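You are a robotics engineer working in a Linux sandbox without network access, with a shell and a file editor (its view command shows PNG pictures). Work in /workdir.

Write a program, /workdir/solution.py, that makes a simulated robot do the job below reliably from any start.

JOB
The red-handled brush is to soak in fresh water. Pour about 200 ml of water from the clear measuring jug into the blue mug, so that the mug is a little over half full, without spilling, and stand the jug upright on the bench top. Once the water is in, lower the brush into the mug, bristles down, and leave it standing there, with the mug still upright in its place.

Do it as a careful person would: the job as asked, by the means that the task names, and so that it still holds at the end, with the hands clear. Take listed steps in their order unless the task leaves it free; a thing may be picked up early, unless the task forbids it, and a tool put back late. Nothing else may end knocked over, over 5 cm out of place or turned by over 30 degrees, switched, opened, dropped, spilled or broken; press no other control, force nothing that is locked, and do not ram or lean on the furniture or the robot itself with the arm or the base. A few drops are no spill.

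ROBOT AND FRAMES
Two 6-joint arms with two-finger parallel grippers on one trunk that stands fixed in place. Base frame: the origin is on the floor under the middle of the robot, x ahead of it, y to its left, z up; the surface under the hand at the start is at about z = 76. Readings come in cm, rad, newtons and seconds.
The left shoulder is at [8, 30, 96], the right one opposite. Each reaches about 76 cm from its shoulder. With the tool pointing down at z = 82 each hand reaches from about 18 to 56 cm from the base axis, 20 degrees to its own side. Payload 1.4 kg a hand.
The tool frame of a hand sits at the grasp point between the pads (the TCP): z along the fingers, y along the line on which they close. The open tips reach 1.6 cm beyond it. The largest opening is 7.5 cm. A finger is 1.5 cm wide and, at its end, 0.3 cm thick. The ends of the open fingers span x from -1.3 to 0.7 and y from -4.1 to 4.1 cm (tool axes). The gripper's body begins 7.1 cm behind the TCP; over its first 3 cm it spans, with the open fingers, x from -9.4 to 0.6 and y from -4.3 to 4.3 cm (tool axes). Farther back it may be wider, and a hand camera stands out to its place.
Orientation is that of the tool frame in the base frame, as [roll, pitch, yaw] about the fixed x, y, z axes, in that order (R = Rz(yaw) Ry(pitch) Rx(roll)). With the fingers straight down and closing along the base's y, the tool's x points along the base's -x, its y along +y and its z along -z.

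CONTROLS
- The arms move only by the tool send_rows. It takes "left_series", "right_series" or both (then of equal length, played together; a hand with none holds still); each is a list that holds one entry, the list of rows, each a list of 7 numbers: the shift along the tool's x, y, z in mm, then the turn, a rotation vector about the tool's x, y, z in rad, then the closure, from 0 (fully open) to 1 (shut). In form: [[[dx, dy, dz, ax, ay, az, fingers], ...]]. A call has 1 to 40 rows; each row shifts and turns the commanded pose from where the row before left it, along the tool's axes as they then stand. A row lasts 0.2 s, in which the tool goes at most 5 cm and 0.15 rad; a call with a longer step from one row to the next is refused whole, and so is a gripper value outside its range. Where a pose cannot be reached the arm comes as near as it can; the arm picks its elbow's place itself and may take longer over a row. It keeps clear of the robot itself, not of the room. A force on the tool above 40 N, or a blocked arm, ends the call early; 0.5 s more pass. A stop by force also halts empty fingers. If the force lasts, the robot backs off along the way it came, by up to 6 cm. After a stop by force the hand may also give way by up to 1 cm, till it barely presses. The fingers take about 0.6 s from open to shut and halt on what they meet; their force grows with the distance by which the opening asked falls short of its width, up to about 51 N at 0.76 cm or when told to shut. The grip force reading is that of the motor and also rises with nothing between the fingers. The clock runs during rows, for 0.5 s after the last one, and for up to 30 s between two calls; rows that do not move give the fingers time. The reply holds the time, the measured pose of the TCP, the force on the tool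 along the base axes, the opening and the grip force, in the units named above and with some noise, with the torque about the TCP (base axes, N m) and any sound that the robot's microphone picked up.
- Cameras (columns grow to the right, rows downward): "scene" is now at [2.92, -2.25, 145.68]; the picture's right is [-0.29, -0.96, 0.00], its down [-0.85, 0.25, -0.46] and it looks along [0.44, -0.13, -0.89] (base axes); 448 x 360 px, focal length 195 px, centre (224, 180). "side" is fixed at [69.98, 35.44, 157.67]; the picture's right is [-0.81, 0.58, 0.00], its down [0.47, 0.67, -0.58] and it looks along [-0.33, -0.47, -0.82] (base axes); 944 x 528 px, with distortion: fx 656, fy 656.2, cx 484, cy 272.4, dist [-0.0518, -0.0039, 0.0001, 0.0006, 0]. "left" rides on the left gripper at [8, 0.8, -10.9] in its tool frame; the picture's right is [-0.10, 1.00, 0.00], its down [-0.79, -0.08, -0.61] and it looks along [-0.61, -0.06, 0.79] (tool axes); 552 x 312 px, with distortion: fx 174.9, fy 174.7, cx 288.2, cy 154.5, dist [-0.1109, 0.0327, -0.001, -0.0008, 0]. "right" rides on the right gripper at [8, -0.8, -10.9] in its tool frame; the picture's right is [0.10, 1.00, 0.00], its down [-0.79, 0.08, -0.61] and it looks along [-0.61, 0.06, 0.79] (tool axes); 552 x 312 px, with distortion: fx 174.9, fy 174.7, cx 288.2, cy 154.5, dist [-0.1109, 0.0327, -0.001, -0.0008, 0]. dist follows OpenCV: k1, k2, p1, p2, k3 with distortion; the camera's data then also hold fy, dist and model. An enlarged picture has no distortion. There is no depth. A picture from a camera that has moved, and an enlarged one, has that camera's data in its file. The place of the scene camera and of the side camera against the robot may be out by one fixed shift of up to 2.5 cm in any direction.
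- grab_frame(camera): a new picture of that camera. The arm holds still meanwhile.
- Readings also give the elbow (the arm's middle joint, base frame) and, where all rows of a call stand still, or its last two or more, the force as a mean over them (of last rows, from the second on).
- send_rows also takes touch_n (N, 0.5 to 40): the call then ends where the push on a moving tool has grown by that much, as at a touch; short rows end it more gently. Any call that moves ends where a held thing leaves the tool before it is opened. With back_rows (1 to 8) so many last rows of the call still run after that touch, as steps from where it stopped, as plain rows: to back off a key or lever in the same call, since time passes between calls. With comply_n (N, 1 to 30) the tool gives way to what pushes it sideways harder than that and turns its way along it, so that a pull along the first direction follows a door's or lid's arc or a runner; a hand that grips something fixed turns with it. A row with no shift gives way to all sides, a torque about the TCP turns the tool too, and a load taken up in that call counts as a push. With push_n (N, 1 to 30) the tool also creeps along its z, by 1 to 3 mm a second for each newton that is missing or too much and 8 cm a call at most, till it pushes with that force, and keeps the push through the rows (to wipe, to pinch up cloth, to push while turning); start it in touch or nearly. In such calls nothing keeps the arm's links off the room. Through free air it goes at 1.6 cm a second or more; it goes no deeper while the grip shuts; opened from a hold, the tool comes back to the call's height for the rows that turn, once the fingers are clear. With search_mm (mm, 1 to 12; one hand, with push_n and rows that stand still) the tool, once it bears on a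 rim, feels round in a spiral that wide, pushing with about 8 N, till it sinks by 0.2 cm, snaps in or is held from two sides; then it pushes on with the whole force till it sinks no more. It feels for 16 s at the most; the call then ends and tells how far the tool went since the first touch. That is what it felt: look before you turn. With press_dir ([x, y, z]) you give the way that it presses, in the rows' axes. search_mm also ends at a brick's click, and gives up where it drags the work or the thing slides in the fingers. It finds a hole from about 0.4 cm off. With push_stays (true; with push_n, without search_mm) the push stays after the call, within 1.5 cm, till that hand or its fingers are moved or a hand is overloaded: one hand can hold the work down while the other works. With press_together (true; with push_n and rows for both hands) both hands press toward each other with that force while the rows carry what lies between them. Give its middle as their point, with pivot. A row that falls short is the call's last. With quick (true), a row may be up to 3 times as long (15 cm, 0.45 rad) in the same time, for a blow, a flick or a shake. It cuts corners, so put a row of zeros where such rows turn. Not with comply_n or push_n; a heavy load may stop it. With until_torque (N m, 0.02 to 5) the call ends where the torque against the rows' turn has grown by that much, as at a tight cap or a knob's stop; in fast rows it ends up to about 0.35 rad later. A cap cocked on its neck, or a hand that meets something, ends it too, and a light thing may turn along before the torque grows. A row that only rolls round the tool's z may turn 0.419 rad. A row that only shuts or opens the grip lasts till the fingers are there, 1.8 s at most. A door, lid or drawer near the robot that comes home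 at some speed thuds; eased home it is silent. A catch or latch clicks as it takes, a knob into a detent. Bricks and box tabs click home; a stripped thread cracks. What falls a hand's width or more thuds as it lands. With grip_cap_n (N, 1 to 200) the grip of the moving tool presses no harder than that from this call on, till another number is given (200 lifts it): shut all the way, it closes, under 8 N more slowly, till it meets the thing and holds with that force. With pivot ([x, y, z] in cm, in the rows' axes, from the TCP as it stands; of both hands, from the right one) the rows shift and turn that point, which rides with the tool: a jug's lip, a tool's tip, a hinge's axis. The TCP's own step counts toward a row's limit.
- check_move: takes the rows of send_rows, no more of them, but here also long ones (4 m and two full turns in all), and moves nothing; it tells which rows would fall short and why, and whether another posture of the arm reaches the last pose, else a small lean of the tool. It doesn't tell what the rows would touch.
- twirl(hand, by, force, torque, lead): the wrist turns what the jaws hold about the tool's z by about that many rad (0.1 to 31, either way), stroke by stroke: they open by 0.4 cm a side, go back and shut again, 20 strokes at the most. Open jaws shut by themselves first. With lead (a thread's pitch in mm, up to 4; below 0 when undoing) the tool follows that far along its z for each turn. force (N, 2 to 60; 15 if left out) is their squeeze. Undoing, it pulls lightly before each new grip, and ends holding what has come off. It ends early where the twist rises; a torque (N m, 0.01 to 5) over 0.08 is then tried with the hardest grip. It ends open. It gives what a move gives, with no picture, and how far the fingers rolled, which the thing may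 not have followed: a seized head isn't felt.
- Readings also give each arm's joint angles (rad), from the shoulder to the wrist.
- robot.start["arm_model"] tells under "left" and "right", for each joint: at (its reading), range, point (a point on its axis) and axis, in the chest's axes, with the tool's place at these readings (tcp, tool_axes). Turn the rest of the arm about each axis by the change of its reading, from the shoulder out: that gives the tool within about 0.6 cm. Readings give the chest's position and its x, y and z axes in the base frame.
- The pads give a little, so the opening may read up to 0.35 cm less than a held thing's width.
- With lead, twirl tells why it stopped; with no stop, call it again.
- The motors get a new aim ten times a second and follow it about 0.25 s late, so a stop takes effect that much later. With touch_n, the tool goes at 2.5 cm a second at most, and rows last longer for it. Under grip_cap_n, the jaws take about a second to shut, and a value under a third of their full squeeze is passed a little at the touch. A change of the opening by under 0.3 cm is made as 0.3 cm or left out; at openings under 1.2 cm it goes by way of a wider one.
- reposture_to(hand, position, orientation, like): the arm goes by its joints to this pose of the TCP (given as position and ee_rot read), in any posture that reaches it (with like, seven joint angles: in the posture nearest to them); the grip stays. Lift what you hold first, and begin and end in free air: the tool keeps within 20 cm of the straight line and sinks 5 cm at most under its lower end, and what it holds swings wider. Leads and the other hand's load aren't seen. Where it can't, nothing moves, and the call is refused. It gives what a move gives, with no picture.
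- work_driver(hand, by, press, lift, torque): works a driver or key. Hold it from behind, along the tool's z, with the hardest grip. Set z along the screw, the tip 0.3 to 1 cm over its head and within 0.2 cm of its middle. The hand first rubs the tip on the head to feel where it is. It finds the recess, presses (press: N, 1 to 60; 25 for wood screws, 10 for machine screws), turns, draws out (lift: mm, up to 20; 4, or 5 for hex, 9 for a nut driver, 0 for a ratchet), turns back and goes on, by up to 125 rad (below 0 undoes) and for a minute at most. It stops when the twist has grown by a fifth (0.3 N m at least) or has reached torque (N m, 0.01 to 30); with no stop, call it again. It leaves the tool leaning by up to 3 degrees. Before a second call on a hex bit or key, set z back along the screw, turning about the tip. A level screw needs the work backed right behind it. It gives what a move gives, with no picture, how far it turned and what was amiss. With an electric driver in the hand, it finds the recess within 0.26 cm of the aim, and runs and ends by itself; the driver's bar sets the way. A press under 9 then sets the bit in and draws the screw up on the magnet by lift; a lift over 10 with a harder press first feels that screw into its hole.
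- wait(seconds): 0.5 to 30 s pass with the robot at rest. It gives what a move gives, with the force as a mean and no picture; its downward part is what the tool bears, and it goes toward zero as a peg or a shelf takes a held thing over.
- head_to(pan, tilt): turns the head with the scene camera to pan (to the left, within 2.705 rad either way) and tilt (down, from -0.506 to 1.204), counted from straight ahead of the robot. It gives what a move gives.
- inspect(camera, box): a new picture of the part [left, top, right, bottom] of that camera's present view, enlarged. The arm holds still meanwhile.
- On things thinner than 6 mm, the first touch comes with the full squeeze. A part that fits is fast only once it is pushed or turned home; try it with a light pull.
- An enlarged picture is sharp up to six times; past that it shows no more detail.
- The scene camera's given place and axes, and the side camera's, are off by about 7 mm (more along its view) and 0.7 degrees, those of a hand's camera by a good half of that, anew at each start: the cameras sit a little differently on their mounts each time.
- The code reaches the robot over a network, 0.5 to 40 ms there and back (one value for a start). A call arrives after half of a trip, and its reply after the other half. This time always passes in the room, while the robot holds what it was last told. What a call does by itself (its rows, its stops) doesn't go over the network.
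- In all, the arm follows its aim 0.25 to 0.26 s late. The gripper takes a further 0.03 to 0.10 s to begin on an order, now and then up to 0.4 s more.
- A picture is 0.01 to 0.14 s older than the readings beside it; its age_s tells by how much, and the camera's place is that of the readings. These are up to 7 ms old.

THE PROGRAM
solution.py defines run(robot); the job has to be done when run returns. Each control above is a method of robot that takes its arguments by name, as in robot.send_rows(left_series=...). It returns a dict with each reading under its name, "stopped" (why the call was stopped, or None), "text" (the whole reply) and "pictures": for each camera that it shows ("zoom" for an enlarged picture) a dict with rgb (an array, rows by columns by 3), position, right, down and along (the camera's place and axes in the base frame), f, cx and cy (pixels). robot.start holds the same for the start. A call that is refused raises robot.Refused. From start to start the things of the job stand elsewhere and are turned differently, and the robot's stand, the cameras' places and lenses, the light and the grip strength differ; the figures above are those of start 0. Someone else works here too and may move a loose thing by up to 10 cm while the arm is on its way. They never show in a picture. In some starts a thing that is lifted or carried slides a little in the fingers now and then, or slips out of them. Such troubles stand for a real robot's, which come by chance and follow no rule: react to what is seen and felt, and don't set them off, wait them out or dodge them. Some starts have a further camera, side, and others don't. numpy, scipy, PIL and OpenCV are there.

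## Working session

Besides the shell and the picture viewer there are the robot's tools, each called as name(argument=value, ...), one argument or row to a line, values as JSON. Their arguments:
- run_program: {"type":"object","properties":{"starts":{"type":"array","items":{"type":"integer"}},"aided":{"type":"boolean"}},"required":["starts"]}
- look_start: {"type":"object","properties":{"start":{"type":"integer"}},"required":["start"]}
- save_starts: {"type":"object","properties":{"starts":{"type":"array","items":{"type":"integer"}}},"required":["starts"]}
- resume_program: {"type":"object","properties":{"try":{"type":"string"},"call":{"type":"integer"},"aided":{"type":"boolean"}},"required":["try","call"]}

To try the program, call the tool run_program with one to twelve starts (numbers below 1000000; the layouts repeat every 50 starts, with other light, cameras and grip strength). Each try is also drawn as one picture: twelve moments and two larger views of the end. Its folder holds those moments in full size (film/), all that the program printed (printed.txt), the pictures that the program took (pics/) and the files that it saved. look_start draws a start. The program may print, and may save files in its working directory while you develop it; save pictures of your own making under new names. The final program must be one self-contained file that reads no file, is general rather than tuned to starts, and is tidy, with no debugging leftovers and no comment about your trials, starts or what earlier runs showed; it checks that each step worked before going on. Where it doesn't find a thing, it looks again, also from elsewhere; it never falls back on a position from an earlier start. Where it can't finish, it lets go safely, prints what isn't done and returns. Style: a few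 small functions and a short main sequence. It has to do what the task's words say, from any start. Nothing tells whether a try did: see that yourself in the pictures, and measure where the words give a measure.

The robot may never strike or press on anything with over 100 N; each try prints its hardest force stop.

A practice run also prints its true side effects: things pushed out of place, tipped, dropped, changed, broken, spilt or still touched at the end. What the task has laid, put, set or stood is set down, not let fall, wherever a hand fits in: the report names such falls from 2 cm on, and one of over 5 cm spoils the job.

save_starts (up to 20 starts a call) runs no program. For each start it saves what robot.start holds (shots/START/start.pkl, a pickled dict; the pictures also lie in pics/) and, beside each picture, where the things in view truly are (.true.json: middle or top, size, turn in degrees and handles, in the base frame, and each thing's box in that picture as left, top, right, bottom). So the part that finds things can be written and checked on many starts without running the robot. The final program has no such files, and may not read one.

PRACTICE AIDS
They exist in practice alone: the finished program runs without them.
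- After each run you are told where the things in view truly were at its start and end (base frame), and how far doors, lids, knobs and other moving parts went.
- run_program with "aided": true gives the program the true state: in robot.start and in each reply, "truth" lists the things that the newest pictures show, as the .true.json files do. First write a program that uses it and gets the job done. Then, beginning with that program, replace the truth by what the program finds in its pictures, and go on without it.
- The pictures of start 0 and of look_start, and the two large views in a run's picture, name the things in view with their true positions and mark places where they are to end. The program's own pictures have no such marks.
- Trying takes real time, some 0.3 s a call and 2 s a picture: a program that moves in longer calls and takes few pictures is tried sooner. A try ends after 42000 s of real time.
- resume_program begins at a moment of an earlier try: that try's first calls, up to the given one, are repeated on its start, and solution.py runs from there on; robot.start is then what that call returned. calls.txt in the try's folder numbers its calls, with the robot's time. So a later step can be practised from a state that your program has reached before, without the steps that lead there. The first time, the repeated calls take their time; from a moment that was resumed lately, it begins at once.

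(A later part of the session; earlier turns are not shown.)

View /workdir/pics/m1.png

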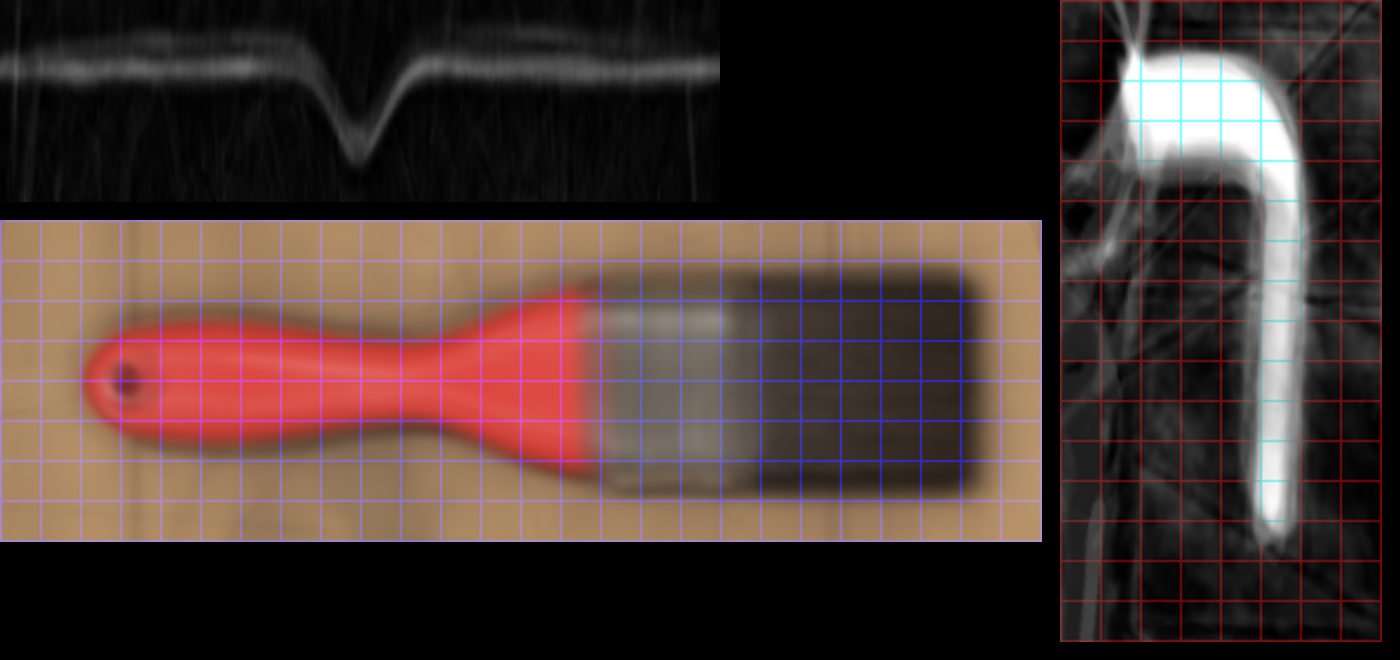

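```bash
cd /workdir && ls && wc -l dev/*.py && cat dev/a_geom.py dev/b_arm.py
```

```text
dev
fitshape.py
mk.sh
mkd.sh
mont.py
pics
runs
shots
solution.py
start0
summ.py
t1.py
tp1.py
tv1.py
tv2.py
tv3.py
tv4.py
tv5.py
v1.py
   92 dev/a_geom.py
  120 dev/b_arm.py
   61 dev/c_see.py
  157 dev/d_things.py
   20 dev/e1.py
   42 dev/e2.py
   16 dev/e3.py
   54 dev/e4.py
   27 dev/e5.py
   32 dev/e6.py
  154 dev/e_handle.py
  108 dev/f_pour.py
   79 dev/g_brush.py
    8 dev/h_main.py
   83 dev/lib0.py
   26 dev/lib1.py
   26 dev/plan0.py
   18 dev/x1.py
   63 dev/z_debug.py
 1186 total
"""Pour 200 ml of water from the jug into the mug, then stand the brush in the mug.

Lengths are in cm and angles in rad; poses are 4 x 4 matrices in the base frame.
Frames of the things: the jug's and the mug's lie in the middle of the base with x toward
the handle; the brush's lies in its middle with x toward the bristles and z across its flat.
"""
from collections import namedtuple

import cv2
import numpy as np
from numpy import cos, radians as rad, sin
from numpy.linalg import inv, norm
from scipy.optimize import least_squares
from scipy.spatial.transform import Rotation

X, Y, Z = np.eye(3)
BENCH = 76.0
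WALL = -49.0
WANTED_ML = 200
MUG_HEIGHT, MUG_BORE, MUG_FLOOR = 9.5, 3.5, 0.6
JUG_HEIGHT, JUG_SECTION = 14.5, 82.0
JUG_LIP = np.array([-7.0, 0, JUG_HEIGHT])
BRUSH_END = 11.0


class Trouble(Exception):
    """A step did not work."""


# ---------------------------------------------------------------- geometry

def xyz(x, y, z):
    return np.stack(np.broadcast_arrays(x, y, z), -1).astype(float)


def pose(position=(0, 0, 0), turn=(0, 0, 0)):
    """Pose from a position and a rotation vector; either may be a stack."""
    position, turn = np.broadcast_arrays(np.asarray(position, float), np.asarray(turn, float))
    result = np.zeros(turn.shape[:-1] + (4, 4))
    result[..., :3, :3] = Rotation.from_rotvec(turn.reshape(-1, 3).copy()).as_matrix().reshape(turn.shape + (3,))
    result[..., :3, 3], result[..., 3, 3] = position, 1
    return result


def about(axis, angle):
    return pose(turn=np.multiply.outer(angle, axis))


def tool(position, heading, pitch, roll=0.0):
    """Tool pose; at pitch 0 the fingers point down, at pi/2 level toward the heading."""
    return pose(position) @ about(Z, heading) @ about(Y, np.pi - pitch) @ about(Z, roll)


def place(frame):
    return frame[..., :3, 3]


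def carry(frame, points):
    """Points given in a frame (or in each of a stack of frames), in the base frame."""
    points = np.asarray(points, float)
    origin = place(frame) if points.ndim == 1 else place(frame)[..., None, :]
    return points @ frame[..., :3, :3].swapaxes(-1, -2) + origin


def bearing(vector):
    return np.arctan2(vector[..., 1], vector[..., 0])


def wrap(angle):
    return (angle + np.pi) % (2 * np.pi) - np.pi


def turn_between(a, b):
    return Rotation.from_matrix(b[:3, :3] @ a[:3, :3].T).as_rotvec()


def blend(a, b, shares):
    """Poses on the straight way from a to b."""
    result = about(turn_between(a, b), shares) @ a
    result[:, :3, 3] = place(a) + np.outer(shares, place(b) - place(a))
    return result


def ring(radius, height, count=48, span=np.pi, middle=0.0):
    angles = middle + np.linspace(-span, span, count)
    return xyz(radius * cos(angles), radius * sin(angles), height)


def grid(*axes):
    return [values.ravel() for values in np.meshgrid(*axes, indexing="ij")]


# ---------------------------------------------------------------- the arms

UPPER_ARM, FOREARM, WRIST_LINK, ELBOW_KINK = 26.4, 25.23, 7.38, 0.24
WRIST = np.array([-4.35, 0, -16.66])
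JOINT_LOW = np.array([-2.0, -1.52, 0.42, -1.52, -1.52, -2.04])
JOINT_HIGH = np.array([2.0, 2.04, 3.04, 1.52, 1.52, 2.04])
STIFFNESS = np.array([80, 80, 80, 10, 10, 10.0])
WIDEST = 7.5


def eased(rows):
    share = np.linspace(0, 1, int(np.ceil(1.5 * max(rows, 1))) + 1)[1:]
    return share * share * (3 - 2 * share)


def rows_needed(poses, step, turn):
    return sum(max(norm(place(b) - place(a)) / step, norm(turn_between(a, b)) / turn) for a, b in zip(poses, poses[1:]))


class Arm:
    """One arm. Its joints are soft, so the command leads the goal by what the load and friction take."""

    def __init__(self, robot, name):
        self.robot, self.name, self.side = robot, name, 1 if name == "left" else -1
        self.base = np.array([6.0, 30 * self.side, 96])
        self.read(robot.start)
        self.goal = self.sent = self.pose
        self.closure, self.grip = 0.0, None
        self.kilos, self.load_point, self.bias = 0.0, np.zeros(3), np.zeros(6)

    def read(self, reply):
        self.pose = pose(reply[self.name + "_position"], Rotation.from_euler("xyz", reply[self.name + "_ee_rot"]).as_rotvec())
        self.width = reply[self.name + "_gripper_width"]

    def joints(self, poses):
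        wrist = carry(poses, WRIST) - self.base
        swing = bearing(wrist)
        ahead = (about(Z, -swing) @ poses)[..., :3, 2]
        pitch = wrap(np.arctan2(ahead[..., 0], ahead[..., 2]) - 2) + 2
        yaw = np.arcsin(np.clip(ahead[..., 1], -1, 1))
        roll = bearing((about(X, yaw) @ about(Y, -pitch) @ about(Z, -swing) @ poses)[..., :3, 0])
        out, up = norm(wrist[..., :2], axis=-1) - 2 - WRIST_LINK * sin(pitch), wrist[..., 2] - WRIST_LINK * cos(pitch)
        bend = np.arccos(np.clip((out ** 2 + up ** 2 - UPPER_ARM ** 2 - FOREARM ** 2) / (2 * UPPER_ARM * FOREARM), -1, 1))
        shoulder = np.arctan2(out, up) - np.arctan2(FOREARM * sin(bend), UPPER_ARM + FOREARM * cos(bend))
        return np.stack([swing, shoulder, bend + ELBOW_KINK, pitch - shoulder - bend - ELBOW_KINK, yaw, roll], -1)

    def tool_at(self, joints):
        swing, shoulder, elbow, pitch, yaw, roll = np.moveaxis(joints, -1, 0)
        return (pose(self.base) @ about(Z, swing) @ pose(2 * X) @ about(Y, shoulder) @ pose(UPPER_ARM * Z)
                @ about(Y, elbow - ELBOW_KINK) @ pose(FOREARM * Z) @ about(Y, pitch + ELBOW_KINK)
                @ pose(WRIST_LINK * Z) @ about(X, -yaw) @ about(Z, roll) @ pose(-WRIST))

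    def slack(self, poses):
        """How far the nearest joint is from its end."""
        joints = self.joints(poses)
        return np.minimum(joints - JOINT_LOW, JOINT_HIGH - joints).min(-1)

    def send(self, commands):
        rows = []
        for command in commands:
            count = int(rows_needed([self.sent, command], 4.5, 0.14)) + 1
            for target in blend(self.sent, command, np.arange(1, count + 1) / count):
                step, self.sent = inv(self.sent) @ target, target
                rows.append(np.r_[10 * place(step), turn_between(np.eye(4), step), self.closure].tolist())
        for first in range(0, len(rows), 40):
            reply = self.robot.send_rows(**{self.name + "_series": [rows[first:first + 40]]})
            self.read(reply)
            if reply["stopped"] or "out of reach" in reply["text"]:
                self.goal = self.sent = self.pose
                raise Trouble(f"the {self.name} arm stopped short: {reply['stopped'] or 'out of reach'}")

    def follow(self, goals, kilos=None):
        """Go through these poses, one a row, while the load changes to so many kilos."""
        weights = np.linspace(self.kilos, self.kilos if kilos is None else kilos, len(goals) + 1)[1:]
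        joints = self.joints(np.asarray(goals))
        heights = carry(self.tool_at(joints[:, None] + 1e-4 * np.eye(7, 6)), self.load_point)[..., 2]
        torques = 0.0981 * weights[:, None] * (heights[:, :6] - heights[:, 6:]) / 1e-4
        self.goal, self.kilos = goals[-1], weights[-1]
        self.send(self.tool_at(np.clip(joints + torques / STIFFNESS + self.bias, JOINT_LOW, JOINT_HIGH)))

    def move(self, goal, step=1.5, turn=0.06):
        self.follow(blend(self.goal, goal, eased(rows_needed([self.goal, goal], step, turn))))

    def shift(self, by, step=1.5):
        self.move(pose(by) @ self.goal, step)

    def swing(self, goal):
        """Go by the joints, for long ways through free air."""
        start, end = self.joints(self.goal), self.joints(goal)
        rows = rows_needed(self.tool_at(np.linspace(start, end, 12)), 3.0, 0.12)
        self.follow(self.tool_at(start + np.outer(eased(rows), end - start)))

    def trim(self):
        """Take out what the tool still lacks of its goal."""
        self.bias += np.clip(self.joints(self.goal) - self.joints(self.pose), -0.06, 0.06)
        self.follow([self.goal] * 2)

    def open_to(self, width):
        self.closure = 1 - width / WIDEST
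        self.send([self.sent])

    def rise(self, height):
        if place(self.goal)[2] < height:
            self.swing(pose((height - place(self.goal)[2]) * Z) @ self.goal)

    def park(self):
        self.rise(97)
        self.bias[:] = 0
        self.swing(tool([30, 36 * self.side, 108], 0, 0.6))

    def release(self):
        """Open, back out the way that the grip came in, and park."""
        self.kilos = 0.0
        if self.grip is not None:
            grip, self.grip = self.grip, None
            self.open_to(grip.opening)
            self.move(self.goal @ inv(grip.hold) @ pose(grip.back) @ grip.hold)
        self.park()
```

```bash
cd /workdir && cat dev/c_see.py dev/d_things.py
```

```text
# ---------------------------------------------------------------- pictures

def ramp(values, low, high):
    return np.clip((values - low) / (high - low), 0, 1).astype(np.float32)


class View:
    """An enlarged picture with its camera, and maps of the colours that matter."""

    def __init__(self, picture, offset, target):
        self.picture, self.eye = picture, np.asarray(picture["position"]) + offset
        self.scale = picture["f"] / norm(target - self.eye)
        self.rgb = rgb = cv2.GaussianBlur(picture["rgb"].astype(np.float32), (0, 0), 1.0) + 4
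        warm = np.log(rgb[..., 0] / rgb[..., 2])
        wood = np.percentile(warm, 65)
        light = rgb.max(2) / np.median(rgb.max(2)[abs(warm - wood) < 0.1])
        self.grey = grey = 1 - warm / wood
        self.maps = {
            "blue": ramp(grey, 1.3, 1.6),
            "red": ramp(np.log(rgb[..., 0] / rgb[..., 1]), 0.65, 0.95) * ramp(light, 0.45, 0.65),
            "dark": ramp(grey, 0.2, 0.4) * ramp(light, 0.62, 0.45),
            "wet": ramp(grey, 0.15, 0.35) * ramp(grey, 1.1, 0.9) * ramp(light, 0.4, 0.55),
            "green": ramp(np.log(rgb[..., 1] / rgb.max(2, where=[True, False, True], initial=0)), 0.05, 0.2),
            "rim": ramp(self.ridges(grey, 0.6), 0.02, 0.14),
            "strip": ramp(self.ridges(grey, 3.0), 0.04, 0.2),
            "glaze": ramp(self.ridges(np.log(rgb.min(2)), 0.7), 0.05, 0.4),
        }

    def ridges(self, image, width):
        size = 2 * max(2, round(width * self.scale / 2)) + 1
        return cv2.morphologyEx(image, cv2.MORPH_TOPHAT, cv2.getStructuringElement(cv2.MORPH_ELLIPSE, (size, size)))

    def project(self, points):
        camera, rays = self.picture, points - self.eye
        depth = rays @ camera["along"] / camera["f"]
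        return camera["cx"] + rays @ camera["right"] / depth, camera["cy"] + rays @ camera["down"] / depth

    def sample(self, image, points):
        u, v = (np.float32(c).reshape(-1, c.shape[-1]) for c in self.project(points))
        return cv2.remap(image, u, v, cv2.INTER_LINEAR).reshape(points.shape[:-1])

    def score(self, model, poses, blur=0.05):
        """How well the model's points fall on their colours, for each pose."""
        return sum(weight * self.sample(cv2.GaussianBlur(self.maps[colour], (0, 0), blur * self.scale),
                                        carry(poses, points)).mean(-1) for colour, points, weight in model)

    def fit(self, model, guess, shifts, turns, caution=0.0):
        """The best pose within these shifts (base axes) and turns (own axes) of the guess, and its score."""
        random, limit = np.random.default_rng(0), np.r_[shifts, turns] + 1e-6
        changes = random.uniform(-1, 1, (12000, 6)) * limit
        for blur in np.geomspace(np.clip(max(shifts) / 8, 0.3, 0.8), 0.05, 16):
            poses = pose(changes[:, :3]) @ guess @ pose(turn=changes[:, 3:])
            scores = self.score(model, poses, blur)
            best = np.argsort(caution * ((changes / limit) ** 2).sum(1) - scores)[:40]
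            parents = changes[random.choice(best, (3, 500))]
            jitter = random.normal(size=(500, 6)) * np.minimum(blur * np.repeat([0.6, 0.1], 3), limit / 4)
            children = parents[0] + jitter + random.uniform(0, 0.8, (500, 1)) * (parents[1] - parents[2])
            changes = np.vstack([changes[best], np.clip(children, -limit, limit)])
        return poses[best[0]], scores[best[0]]


# ---------------------------------------------------------------- the things

def jug_rim():
    spout = np.exp(-(np.linspace(-np.pi, np.pi, 90) / 0.26) ** 2)
    return ring(5.82 + 1.15 * spout, JUG_HEIGHT, 90, middle=np.pi)


def jug_handle():
    x, z = [6.5, 7.4, 8.3, 9.1, 9.5, 9.5, 9.5, 9.4, 9.3], [13.4, 13.5, 13.3, 12.7, 11.5, 10, 8, 6, 4]
    return np.vstack([xyz(x, y, z) for y in (-0.55, 0, 0.55)])


def brush_handle(margin):
    x = np.linspace(-10, 1, 12)
    half = np.interp(x, [-10, -7.5, -5, -3, -1, 1], [1.15, 1.5, 1.25, 1.05, 1.5, 2.2]) + margin
    return np.vstack([xyz(x, half, 0), xyz(x, -half, 0), xyz(-BRUSH_END - margin, np.linspace(-0.4, 0.4, 4), 0)])


def bristles(margin):
    x, half = np.linspace(6.5, 10.5, 6), 2.7 + margin
    return np.vstack([xyz(x, half, 0), xyz(x, -half, 0), xyz(BRUSH_END + 0.3 + margin, np.linspace(-2, 2, 6), 0)])


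# rough, fine: lists of (colour, points, weight); top: height of the fine points; size: of a close look;
# posts: upright cylinders (x, y, top, radius) that enclose the thing
Thing = namedtuple("Thing", "name rough fine least_score rest top size posts")
BRUSH_LOOKS = [("red", brush_handle(-0.35), 0.6), ("red", brush_handle(0.45), -0.6),
               ("dark", bristles(-0.35), 0.4), ("dark", bristles(0.5), -0.4)]
BRUSH = Thing("brush", BRUSH_LOOKS, BRUSH_LOOKS, 0.4, BENCH + 0.85, 0.0, 30,
              np.array([[-9.5, 0, 1, 1.6], [-5, 0, 1, 1.6], [0, 0, 1, 2.3], [4.5, 0, 1, 2.8], [9, 0, 1, 3.0]]))
JUG = Thing("jug", [("wet", np.vstack([ring(2, 3, 8), ring(4, 3, 16)]), 1.0), ("wet", ring(10, 3, 24), -1.0)],
            [("rim", jug_rim(), 1.0), ("strip", jug_handle(), 0.2)], 0.35, BENCH, JUG_HEIGHT, 30,
            np.array([[0, 0, JUG_HEIGHT, 6], [-5.5, 0, JUG_HEIGHT, 1.5], [8.5, 0, JUG_HEIGHT, 1.7]]))
MUG = Thing("mug", [("blue", ring(3.5, 3, 7, 1.0, np.pi), 1.0), ("blue", ring(3.5, 7.5, 7, 1.0, np.pi), 1.0),
                    ("blue", ring(2, MUG_HEIGHT, 8), -1.0), ("blue", ring(6, 0, 7, 1.0, np.pi), -0.5)],
            [("glaze", ring(3.68, MUG_HEIGHT), 1.0)], 0.35, BENCH, MUG_HEIGHT, 22,
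            np.array([[0, 0, MUG_HEIGHT, 3.9], [5.8, 0, MUG_HEIGHT - 0.8, 2.0]]))


def posts(thing, frame):
    """The thing's enclosing cylinders where it stands."""
    return np.column_stack([carry(frame, thing.posts[:, :3]), thing.posts[:, 3]])


def clearance(points, radii, obstacles):
    """Least gap between balls and upright cylinders."""
    apart = points[..., None, :] - obstacles[:, :3]
    gaps = np.maximum(norm(apart[..., :2], axis=-1) - obstacles[:, 3], apart[..., 2]).min(-1)
    return (gaps - radii).min(-1)


# ---------------------------------------------------------------- finding them

FINGERTIP = np.array([0, 0, 1.35])
WORK_MIDDLE = np.array([54.0, -4, 80])


class Eyes:
    """The head camera."""

    def __init__(self, robot):
        self.robot, self.offset = robot, np.zeros(3)
        self.aim(0.0)

    def aim(self, pan):
        self.pan = pan
        self.robot.head_to(pan=pan, tilt=0.9)
        self.wide = self.robot.grab_frame(camera="scene")["pictures"]["scene"]

    def look(self, target, size):
        """A picture about so many cm high, round the target."""
        height, width = self.wide["rgb"].shape[:2]
        ray = target - self.wide["position"] - self.offset
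        scale = self.wide["f"] / (ray @ self.wide["along"])
        middle = [self.wide["cx"] + scale * ray @ self.wide["right"], self.wide["cy"] + scale * ray @ self.wide["down"]]
        half = scale * size / 2 * np.array([width / height, 1])
        middle = np.clip(middle, half, [width, height] - half)
        box = [round(float(edge)) for edge in np.r_[middle - half, middle + half]]
        return View(self.robot.inspect(camera="scene", box=box)["pictures"]["zoom"], self.offset, target)

    def calibrate(self, arms):
        """Find where the camera really is, from where it sees both hands' fingertips."""
        before = self.look(WORK_MIDDLE, 70)
        for arm in arms:
            arm.closure = 1.0
            arm.swing(tool([46, 14 * arm.side, 102], -arm.side * rad(65), rad(70)))
            arm.trim()
        view = self.look(WORK_MIDDLE, 70)
        tips = np.array([carry(arm.pose, FINGERTIP) for arm in arms])
        seen = np.array([fingertip_pixel(view, before, arm.pose) for arm in arms])
        for arm in arms:
            arm.park()
        self.offset = least_squares(lambda offset: np.r_[
            (np.transpose(view.project(tips - offset)) - seen).ravel() / view.scale / 0.3, offset / 2.5], np.zeros(3)).x

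    def check(self, thing, frame, shift=2.5, turn=0.25):
        """Look closely at where the thing should stand; its exact pose, or None if it is not there."""
        self.close = view = self.look(carry(frame, 0.6 * thing.top * Z), thing.size)
        frame, _ = view.fit(thing.fine, frame, [shift, shift, 0], [0, 0, turn * (thing is not MUG)])
        frame, score = view.fit(thing.fine, frame, [1.5, 1, 1.5 * (thing is not BRUSH)], [0, 0, 0.2 * (thing is not MUG)])
        ray = carry(frame, thing.top * Z) - view.eye
        frame = pose(ray * (thing.rest - place(frame)[2]) / ray[2]) @ frame
        if score < thing.least_score:
            return None
        return turned_mug(view, frame) if thing is MUG else frame

    def find(self, thing):
        """Search the bench for the thing, if need be with the head turned elsewhere."""
        for pan in (self.pan, -0.45, 0.45, 0.0):
            if pan != self.pan:
                self.aim(pan)
            middle = pose([WORK_MIDDLE[0], WORK_MIDDLE[1] + 40 * pan, thing.rest])
            self.bench = view = self.look(place(middle), 70)
            rough, _ = view.fit(thing.rough, middle, [28, 38, 0], [0, 0, np.pi * (thing is BRUSH)])
            frame = self.check(thing, rough, 3.5, np.pi if thing is JUG else 0.25)
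            if frame is not None:
                return frame
        raise Trouble(f"the {thing.name} is not to be seen standing on the bench")


def fingertip_pixel(view, before, hand):
    """The farthest point of the dark shape that a shut hand has brought into the picture."""
    hidden = (view.rgb[..., 0] < 0.72 * before.rgb[..., 0]).astype(np.uint8)
    labels = cv2.connectedComponents(cv2.morphologyEx(hidden, cv2.MORPH_OPEN, np.ones((3, 3))))[1]
    tip, grasp, root = np.transpose(view.project(carry(hand, [FINGERTIP, [0, 0, 0], [-2, 0, -5]])))
    pixels, labels = np.argwhere(labels)[:, ::-1], labels[labels > 0]
    hand_label = np.bincount(labels[norm(pixels - root, axis=1) < 5 * view.scale], minlength=1).argmax()
    pixels = pixels[(labels == hand_label) & (norm(pixels - tip, axis=1) < 7 * view.scale)]
    if len(pixels) < 50:
        raise Trouble("a hand is not to be seen")
    ahead = (tip - grasp) / norm(tip - grasp)
    reach = pixels @ ahead
    end = pixels[reach > reach.max() - 2.5].mean(0)
    return end + ahead * (reach.max() - end @ ahead)


def turned_mug(view, frame):
    """The mug's pose with x toward its handle; a handle that adds nothing to the outline faces the camera."""
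    body = np.transpose(view.project(carry(frame, np.vstack([ring(4.2, 0), ring(4.2, MUG_HEIGHT)]))))
    beside = cv2.fillConvexPoly(view.maps["blue"].copy(), cv2.convexHull(np.int32(body)), 0)
    turns = np.linspace(-np.pi, np.pi, 72, endpoint=False)
    frames = pose(place(frame)) @ about(Z, turns)
    handle = carry(frames, xyz([5, 6.3, 7.1, 7.1, 6.3], 0, [8.1, 7.6, 6.2, 4.6, 3.1]))
    shown = view.sample(cv2.GaussianBlur(beside, (0, 0), 0.3 * view.scale), handle).mean(-1)
    return frames[np.argmax(shown + 0.05 * cos(turns - bearing(view.eye - place(frame))))]


def jug_level(view, jug):
    """Height of the water in the standing jug, from the far edge of its surface."""
    levels = np.arange(2, 13, 0.05)
    away = bearing(place(jug) - view.eye)
    arcs = [np.array([ring(4.8 + 0.065 * level + out, level, 25, 1.0, away) for level in levels]) + place(jug)
            for out in (-0.25, 0.25)]
    inside, outside = (view.sample(view.grey, arc) for arc in arcs)
    return levels[np.argmax(np.median(inside - outside, axis=1))]
```

```bash
cd /workdir && cat dev/e_handle.py dev/f_pour.py
```

```text
# ---------------------------------------------------------------- taking hold and setting down

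# hold: the tool in the thing's frame; back: the shift in that frame from which the hand comes in;
# widths: what the opening may read once the thing is held; cost: how much less the grip is liked
Grip = namedtuple("Grip", "hold back opening widths cost")
ENOUGH, PLENTY = 0.08, 0.3
LIFT, TRAVEL = 2.5, 99.0


def handle_grip(hand, slope):
    """On the bar of the jug's handle from the side, one finger through the loop; hand -1 is the right one."""
    hold = tool([9.5, 0, 10.3 - 6 * slope], -hand * np.pi / 2, np.pi / 2 - slope) @ pose(0.3 * Z)
    return Grip(hold, -5.5 * hold[:3, 2], 4.0, (0.7, 1.6), 0.5 * (rad(15) - slope))


def rim_grip(angle, way, pitch):
    """A pinch on the jug's wall from above."""
    wall = about(Z, angle) @ pose([5.72, 0, JUG_HEIGHT - 1.9]) @ about(Y, 0.07)
    hold = wall @ tool([0, way * (pitch - rad(30)) / rad(15), 0], way * np.pi / 2, pitch)
    return Grip(hold, 7 * Z, 6.0, (0.12, 1.4), 0.5 * abs(pitch - rad(25)))


def brush_grip(along, heading, pitch):
    """Across the brush from above; at heading pi the hand's camera is toward the bristles."""
    opening, widths = (5.6, (1.4, 3.6)) if along < 0 else (WIDEST, (4.2, 5.8))
    return Grip(tool([along, 0, 0.95], heading, pitch), 7 * Z, opening, widths, 0.3 * abs(pitch + 0.1) + 0.02 * abs(along + 6))


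POUR_GRIPS = [handle_grip(-1, rad(slope)) for slope in (15, 5)]
JUG_GRIPS = POUR_GRIPS + [handle_grip(1, rad(15))] + [
    rim_grip(*case) for case in zip(*grid(rad(np.r_[-135:-44:15, 45:136:15]), [-1, 1], rad([12, 25, 38, 50])))]
DIP_GRIPS = [brush_grip(*case) for case in zip(*grid([-7.5, -6, -3.5], [np.pi], rad([-30, -20, -10, 0])))]
BRUSH_GRIPS = [brush_grip(*case) for case in zip(*grid([-6, -3.5, 3.4], [0, np.pi], rad([-20, 0, 15, 30, 42])))]


def ease(arm, hands, opening, obstacles):
    """How freely the arm takes these tool poses: the joints' slack, or the hand's clearance in dm if less."""
    half = opening / 2
    finger = np.array([[0, half + 0.2, 1, 0.5], [-0.5, half + 0.5, -3, 0.9], [-4, half + 0.5, -3, 0.9],
                       [0, half + 1.2, -7.5, 1.3], [-4.5, half + 1.2, -7.5, 1.3], [-8.5, half + 1.2, -7.5, 1.3]])
    balls = np.vstack([finger, finger * [1, -1, 1, 1], [[8, 0, -10.9, 1.8], [*WRIST, 5]]])
    points = carry(hands, balls[:, :3])
    room = np.minimum(clearance(points, balls[:, 3], obstacles), (points[..., 1] - balls[:, 3]).min(-1) - WALL)
    return np.minimum(arm.slack(hands), room / 10)


def way_in(frame, grip):
    """Tool poses on the way to a grip: above, near and holding."""
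    near = frame @ pose(grip.back) @ grip.hold
    return pose(np.multiply.outer(np.maximum(TRAVEL - 12 * near[..., 2, 2] ** 2 - near[..., 2, 3], 0), Z)) @ near, near, frame @ grip.hold


def grip_ease(arm, frame, grip, obstacles):
    return np.min([ease(arm, hand, grip.opening, obstacles) for hand in way_in(frame, grip)], axis=0)


def slide(frame, shift, turn, shares):
    """Poses of a lifted thing that is shifted and turned about the upright."""
    return pose(place(frame) + LIFT * Z + np.multiply.outer(shares, shift), np.multiply.outer(shares * turn, Z)) @ pose(-place(frame)) @ frame


def slide_ease(arm, thing, frames, grip, obstacles):
    """How freely the thing goes through these poses; it may start out close to something."""
    gaps = clearance(carry(frames, thing.posts[:, :3] * [1, 1, 0]), thing.posts[:, 3], obstacles)
    room = PLENTY if gaps.min() > min(2.0, gaps[0] - 0.2) else -1
    return min(room, ease(arm, frames @ grip.hold, 3.0, obstacles).min())


def take(arm, eyes, thing, frame, grip, kilos):
    """Grip the thing and lift it a little; returns where it stood."""
    above, near, _ = way_in(frame, grip)
    arm.closure = 1 - grip.opening / WIDEST
    arm.swing(above)
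    arm.move(near)
    arm.trim()
    frame = eyes.check(thing, frame)
    if frame is None:
        raise Trouble(f"the {thing.name} is no longer where it was")
    arm.grip = grip
    _, near, hold = way_in(frame, grip)
    arm.move(near)
    arm.move(frame @ pose(0.2 * grip.back) @ grip.hold, step=1.0)
    arm.trim()
    arm.move(hold, step=0.6)
    arm.open_to(0)
    check_hold(arm, thing, grip)
    arm.load_point = carry(inv(grip.hold), 0.3 * thing.top * Z)
    arm.follow(blend(hold, pose(LIFT * Z) @ hold, eased(5)), kilos)
    arm.trim()
    check_hold(arm, thing, grip)
    return frame


def check_hold(arm, thing, grip):
    if not grip.widths[0] < arm.width < grip.widths[1]:
        raise Trouble(f"the {thing.name} is not in the fingers")


def set_down(arm, frame, grip):
    """Let the bench take the weight, then let go."""
    arm.move(pose(LIFT * Z) @ frame @ grip.hold)
    arm.trim()
    arm.move(frame @ grip.hold, step=0.5)
    arm.bias *= 0.5
    arm.follow([arm.goal] * 6, kilos=0.0)
    arm.release()


def free_spots(view, thing, frames):
    """Whether the bench is bare under the thing at each of these poses."""
    clutter = np.max([view.maps[colour] for colour in ("blue", "green") + ("red", "dark") * (thing is JUG)], axis=0)
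    clutter = cv2.morphologyEx(clutter, cv2.MORPH_OPEN, np.ones((3, 3)))
    outline = np.vstack([ring(share * radius + 1, 0, 16) + [x, y, 0] for x, y, _, radius in thing.posts for share in (0.4, 1)])
    return view.sample(clutter, carry(frames, outline)).max(-1) < 0.5


def plan_shift(arms, thing, frame, grips, obstacles, view, merit):
    """The arm, grip, shift and turn that bring the thing to the bare spot of the highest merit."""
    x, y, turns = grid(np.arange(44, 61, 4), np.arange(-30, 23, 4), rad(np.arange(-240, 241, 12)))
    shifts = xyz(x, y, thing.rest) - place(frame)
    targets = pose(place(frame) + shifts, np.outer(turns, Z)) @ pose(-place(frame)) @ frame
    worth = merit(targets) - 0.01 * norm(shifts, axis=1) - 0.03 * abs(turns)
    apart = clearance(carry(targets, thing.posts[:, :3] * [1, 1, 0]), thing.posts[:, 3], obstacles) > 3
    chosen = np.flatnonzero(free_spots(view, thing, targets) & apart)
    chosen = chosen[np.argsort(-worth[chosen])][:900]
    options = []
    for arm in arms:
        for grip in grips:
            at_start = grip_ease(arm, frame, grip, obstacles)
            if at_start > 0.3 * ENOUGH:
                at_end = np.minimum(arm.slack(targets[chosen] @ grip.hold), PLENTY)
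                value = worth[chosen] + 3 * min(at_start, PLENTY) + 2 * at_end - grip.cost
                options += [(value[i], arm, grip, chosen[i]) for i in np.flatnonzero(at_end > ENOUGH)]
    for _, arm, grip, i in sorted(options, key=lambda option: -option[0])[:3000]:
        way = slide(frame, shifts[i], turns[i], np.linspace(0, 1, 13))
        if slide_ease(arm, thing, way, grip, obstacles) > 0 and grip_ease(arm, targets[i], grip, obstacles) > ENOUGH:
            return arm, grip, shifts[i], turns[i]
    raise Trouble(f"the {thing.name} is out of reach")


def carry_level(arm, frame, grip, shift, turn):
    """Carry a lifted thing low over the bench; returns the pose in which it would stand there."""
    way = slide(frame, shift, turn, eased(max(norm(shift) / 1.3, abs(turn) / 0.09)))
    arm.follow(way @ grip.hold)
    return pose(-LIFT * Z) @ way[-1]


def shift_thing(arms, eyes, thing, frame, grips, obstacles, merit, kilos):
    """Move the thing to where it is easier to take."""
    arm, grip, shift, turn = plan_shift(arms, thing, frame, grips, obstacles, eyes.bench, merit)
    found = take(arm, eyes, thing, frame, grip, kilos)
    set_down(arm, carry_level(arm, found, grip, shift + place(frame) - place(found), turn), grip)


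# ---------------------------------------------------------------- pouring

def tilt_for(level):
    """Tilt at which water that stands so high in the upright jug reaches the lip."""
    return np.arctan2(JUG_HEIGHT - level, -JUG_LIP[0])


def pouring(mug, heading, tilts, onset):
    """Poses of the jug, tilted toward the heading; its lip comes over the mug before the water starts."""
    behind = np.interp(tilts, [0, onset - 0.15], [11, 0.7])
    lean = tilts + 0.07
    parts = [(3.9, 0)] + [(7.5, -1.2)] * int(cos(bearing(mug[:3, 0]) - heading) < -0.5)
    over_mug = np.max([top + (0.9 + (out - behind) * cos(lean)) / sin(lean) for out, top in parts], axis=0)
    over_bench = LIFT + JUG_HEIGHT * cos(tilts) - MUG_HEIGHT
    lip = xyz(-behind, 0, MUG_HEIGHT + np.maximum(np.maximum(over_mug, over_bench), 3.2))
    return pose(place(mug)) @ about(Z, heading) @ pose(lip) @ about(Z, np.pi) @ about(Y, -tilts) @ pose(-JUG_LIP)


def plan_pour(arm, mug, level):
    """The grip for pouring and the way the spout points, if possible so that the hand leaves the mug in view."""
    tilts = np.linspace(0, tilt_for(level - WANTED_ML / JUG_SECTION) + 0.12, 12)
    options = []
    for grip in POUR_GRIPS:
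        for angle in rad(np.arange(70, 141, 5)):
            heading = bearing(place(mug)) + angle
            hands = pouring(mug, heading, tilts, tilt_for(level)) @ grip.hold
            free = min(ease(arm, hands, 2.0, posts(MUG, mug)).min(), PLENTY)
            options.append((free > 0, free - 0.3 * abs(angle - rad(120)) - grip.cost, grip, heading))
    possible, _, grip, heading = max(options, key=lambda option: option[:2])
    if not possible:
        raise Trouble("the mug is out of reach")
    return grip, heading


def way_to_mug(jug, mug, heading):
    """Shift and turn from where the jug stands to where it waits beside the mug."""
    waiting = pouring(mug, heading, 0.0, 1.0)
    return (place(waiting) - place(jug)) * [1, 1, 0], wrap(bearing(waiting[:3, 0]) - bearing(jug[:3, 0]))


def pour_merit(arm, grip, mug, heading):
    """How well the jug stands for being taken by its handle and carried to the mug."""
    waiting = pouring(mug, heading, 0.0, 1.0)

    def merit(jugs):
        free = grip_ease(arm, jugs, grip, posts(MUG, mug))
        return (3 * np.clip(free, -0.1, PLENTY) + 2.0 * (free > 2 * ENOUGH) - 0.02 * norm(place(jugs) - place(waiting), axis=-1)
                - 0.6 * abs(wrap(bearing(jugs[..., :3, 0]) - bearing(waiting[:3, 0]))))
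    return merit


def ready_to_pour(arm, grip, jug, mug, heading):
    obstacles = posts(MUG, mug)
    way = slide(jug, *way_to_mug(jug, mug, heading), np.linspace(0, 1, 13))
    return grip_ease(arm, jug, grip, obstacles) > ENOUGH and slide_ease(arm, JUG, way, grip, obstacles) > 0


def jug_kilos(level):
    return 0.1 + level * JUG_SECTION / 1000


def jug_in_hand(arm, view, hold):
    """The tool's pose in the jug's frame, from where the picture shows the jug's rim."""
    to_lip = pose(JUG_LIP)
    model = [("rim", jug_rim() - JUG_LIP, 1.0)]
    lip, score = view.fit(model, arm.pose @ inv(hold) @ to_lip, [3, 3, 2], [0.12, 0.12, 0.1], caution=0.05)
    return inv(lip @ inv(to_lip)) @ arm.pose, score


def pour(arm, eyes, mug, heading, level):
    onset, hold = tilt_for(level), arm.grip.hold
    tilt, shares = onset - 0.17, eased(16)
    target = carry(mug, [-3 * cos(heading - bearing(mug[:3, 0])), -3 * sin(heading - bearing(mug[:3, 0])), 13])
    arm.follow(pose(np.outer(2 * shares, Z)) @ pouring(mug, heading, shares * tilt, onset) @ hold)
    for _ in range(2):
        arm.trim()
        hold, score = jug_in_hand(arm, eyes.look(target, 28), hold)
        note("align", arm, hold, score)
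        arm.move(pouring(mug, heading, tilt, onset) @ hold)
    kilos = arm.kilos
    for step in rad(np.r_[6, 3, [1.5] * 8]):
        arm.follow(pouring(mug, heading, tilt + step * eased(3), onset) @ hold, kilos - 0.017 * max(0, np.degrees(tilt + step - onset)))
        tilt += step
        arm.trim()
        arm.read(arm.robot.wait(seconds=1.5))
        view = eyes.look(target, 28)
        note("pour %.1f" % np.degrees(tilt), arm, hold, jug_in_hand(arm, view, hold)[1])
    arm.follow(pouring(mug, heading, tilt * (1 - eased(18)), onset) @ hold)


def fill_mug(arms, eyes):
    arm = arms[0]
    for _ in range(5):
        mug, jug = eyes.find(MUG), eyes.find(JUG)
        level = jug_level(eyes.close, jug)
        grip, heading = plan_pour(arm, mug, level)
        if ready_to_pour(arm, grip, jug, mug, heading):
            break
        shift_thing([arm], eyes, JUG, jug, JUG_GRIPS, posts(MUG, mug), pour_merit(arm, grip, mug, heading), jug_kilos(level))
    else:
        raise Trouble("the jug would not come to stand handy")
    jug = take(arm, eyes, JUG, jug, grip, jug_kilos(level))
    shift, turn = way_to_mug(jug, mug, heading)
    waiting = carry_level(arm, jug, grip, shift, turn)
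    pour(arm, eyes, mug, heading, level)
    set_down(arm, carry_level(arm, waiting, grip, -shift, -turn), grip)
```

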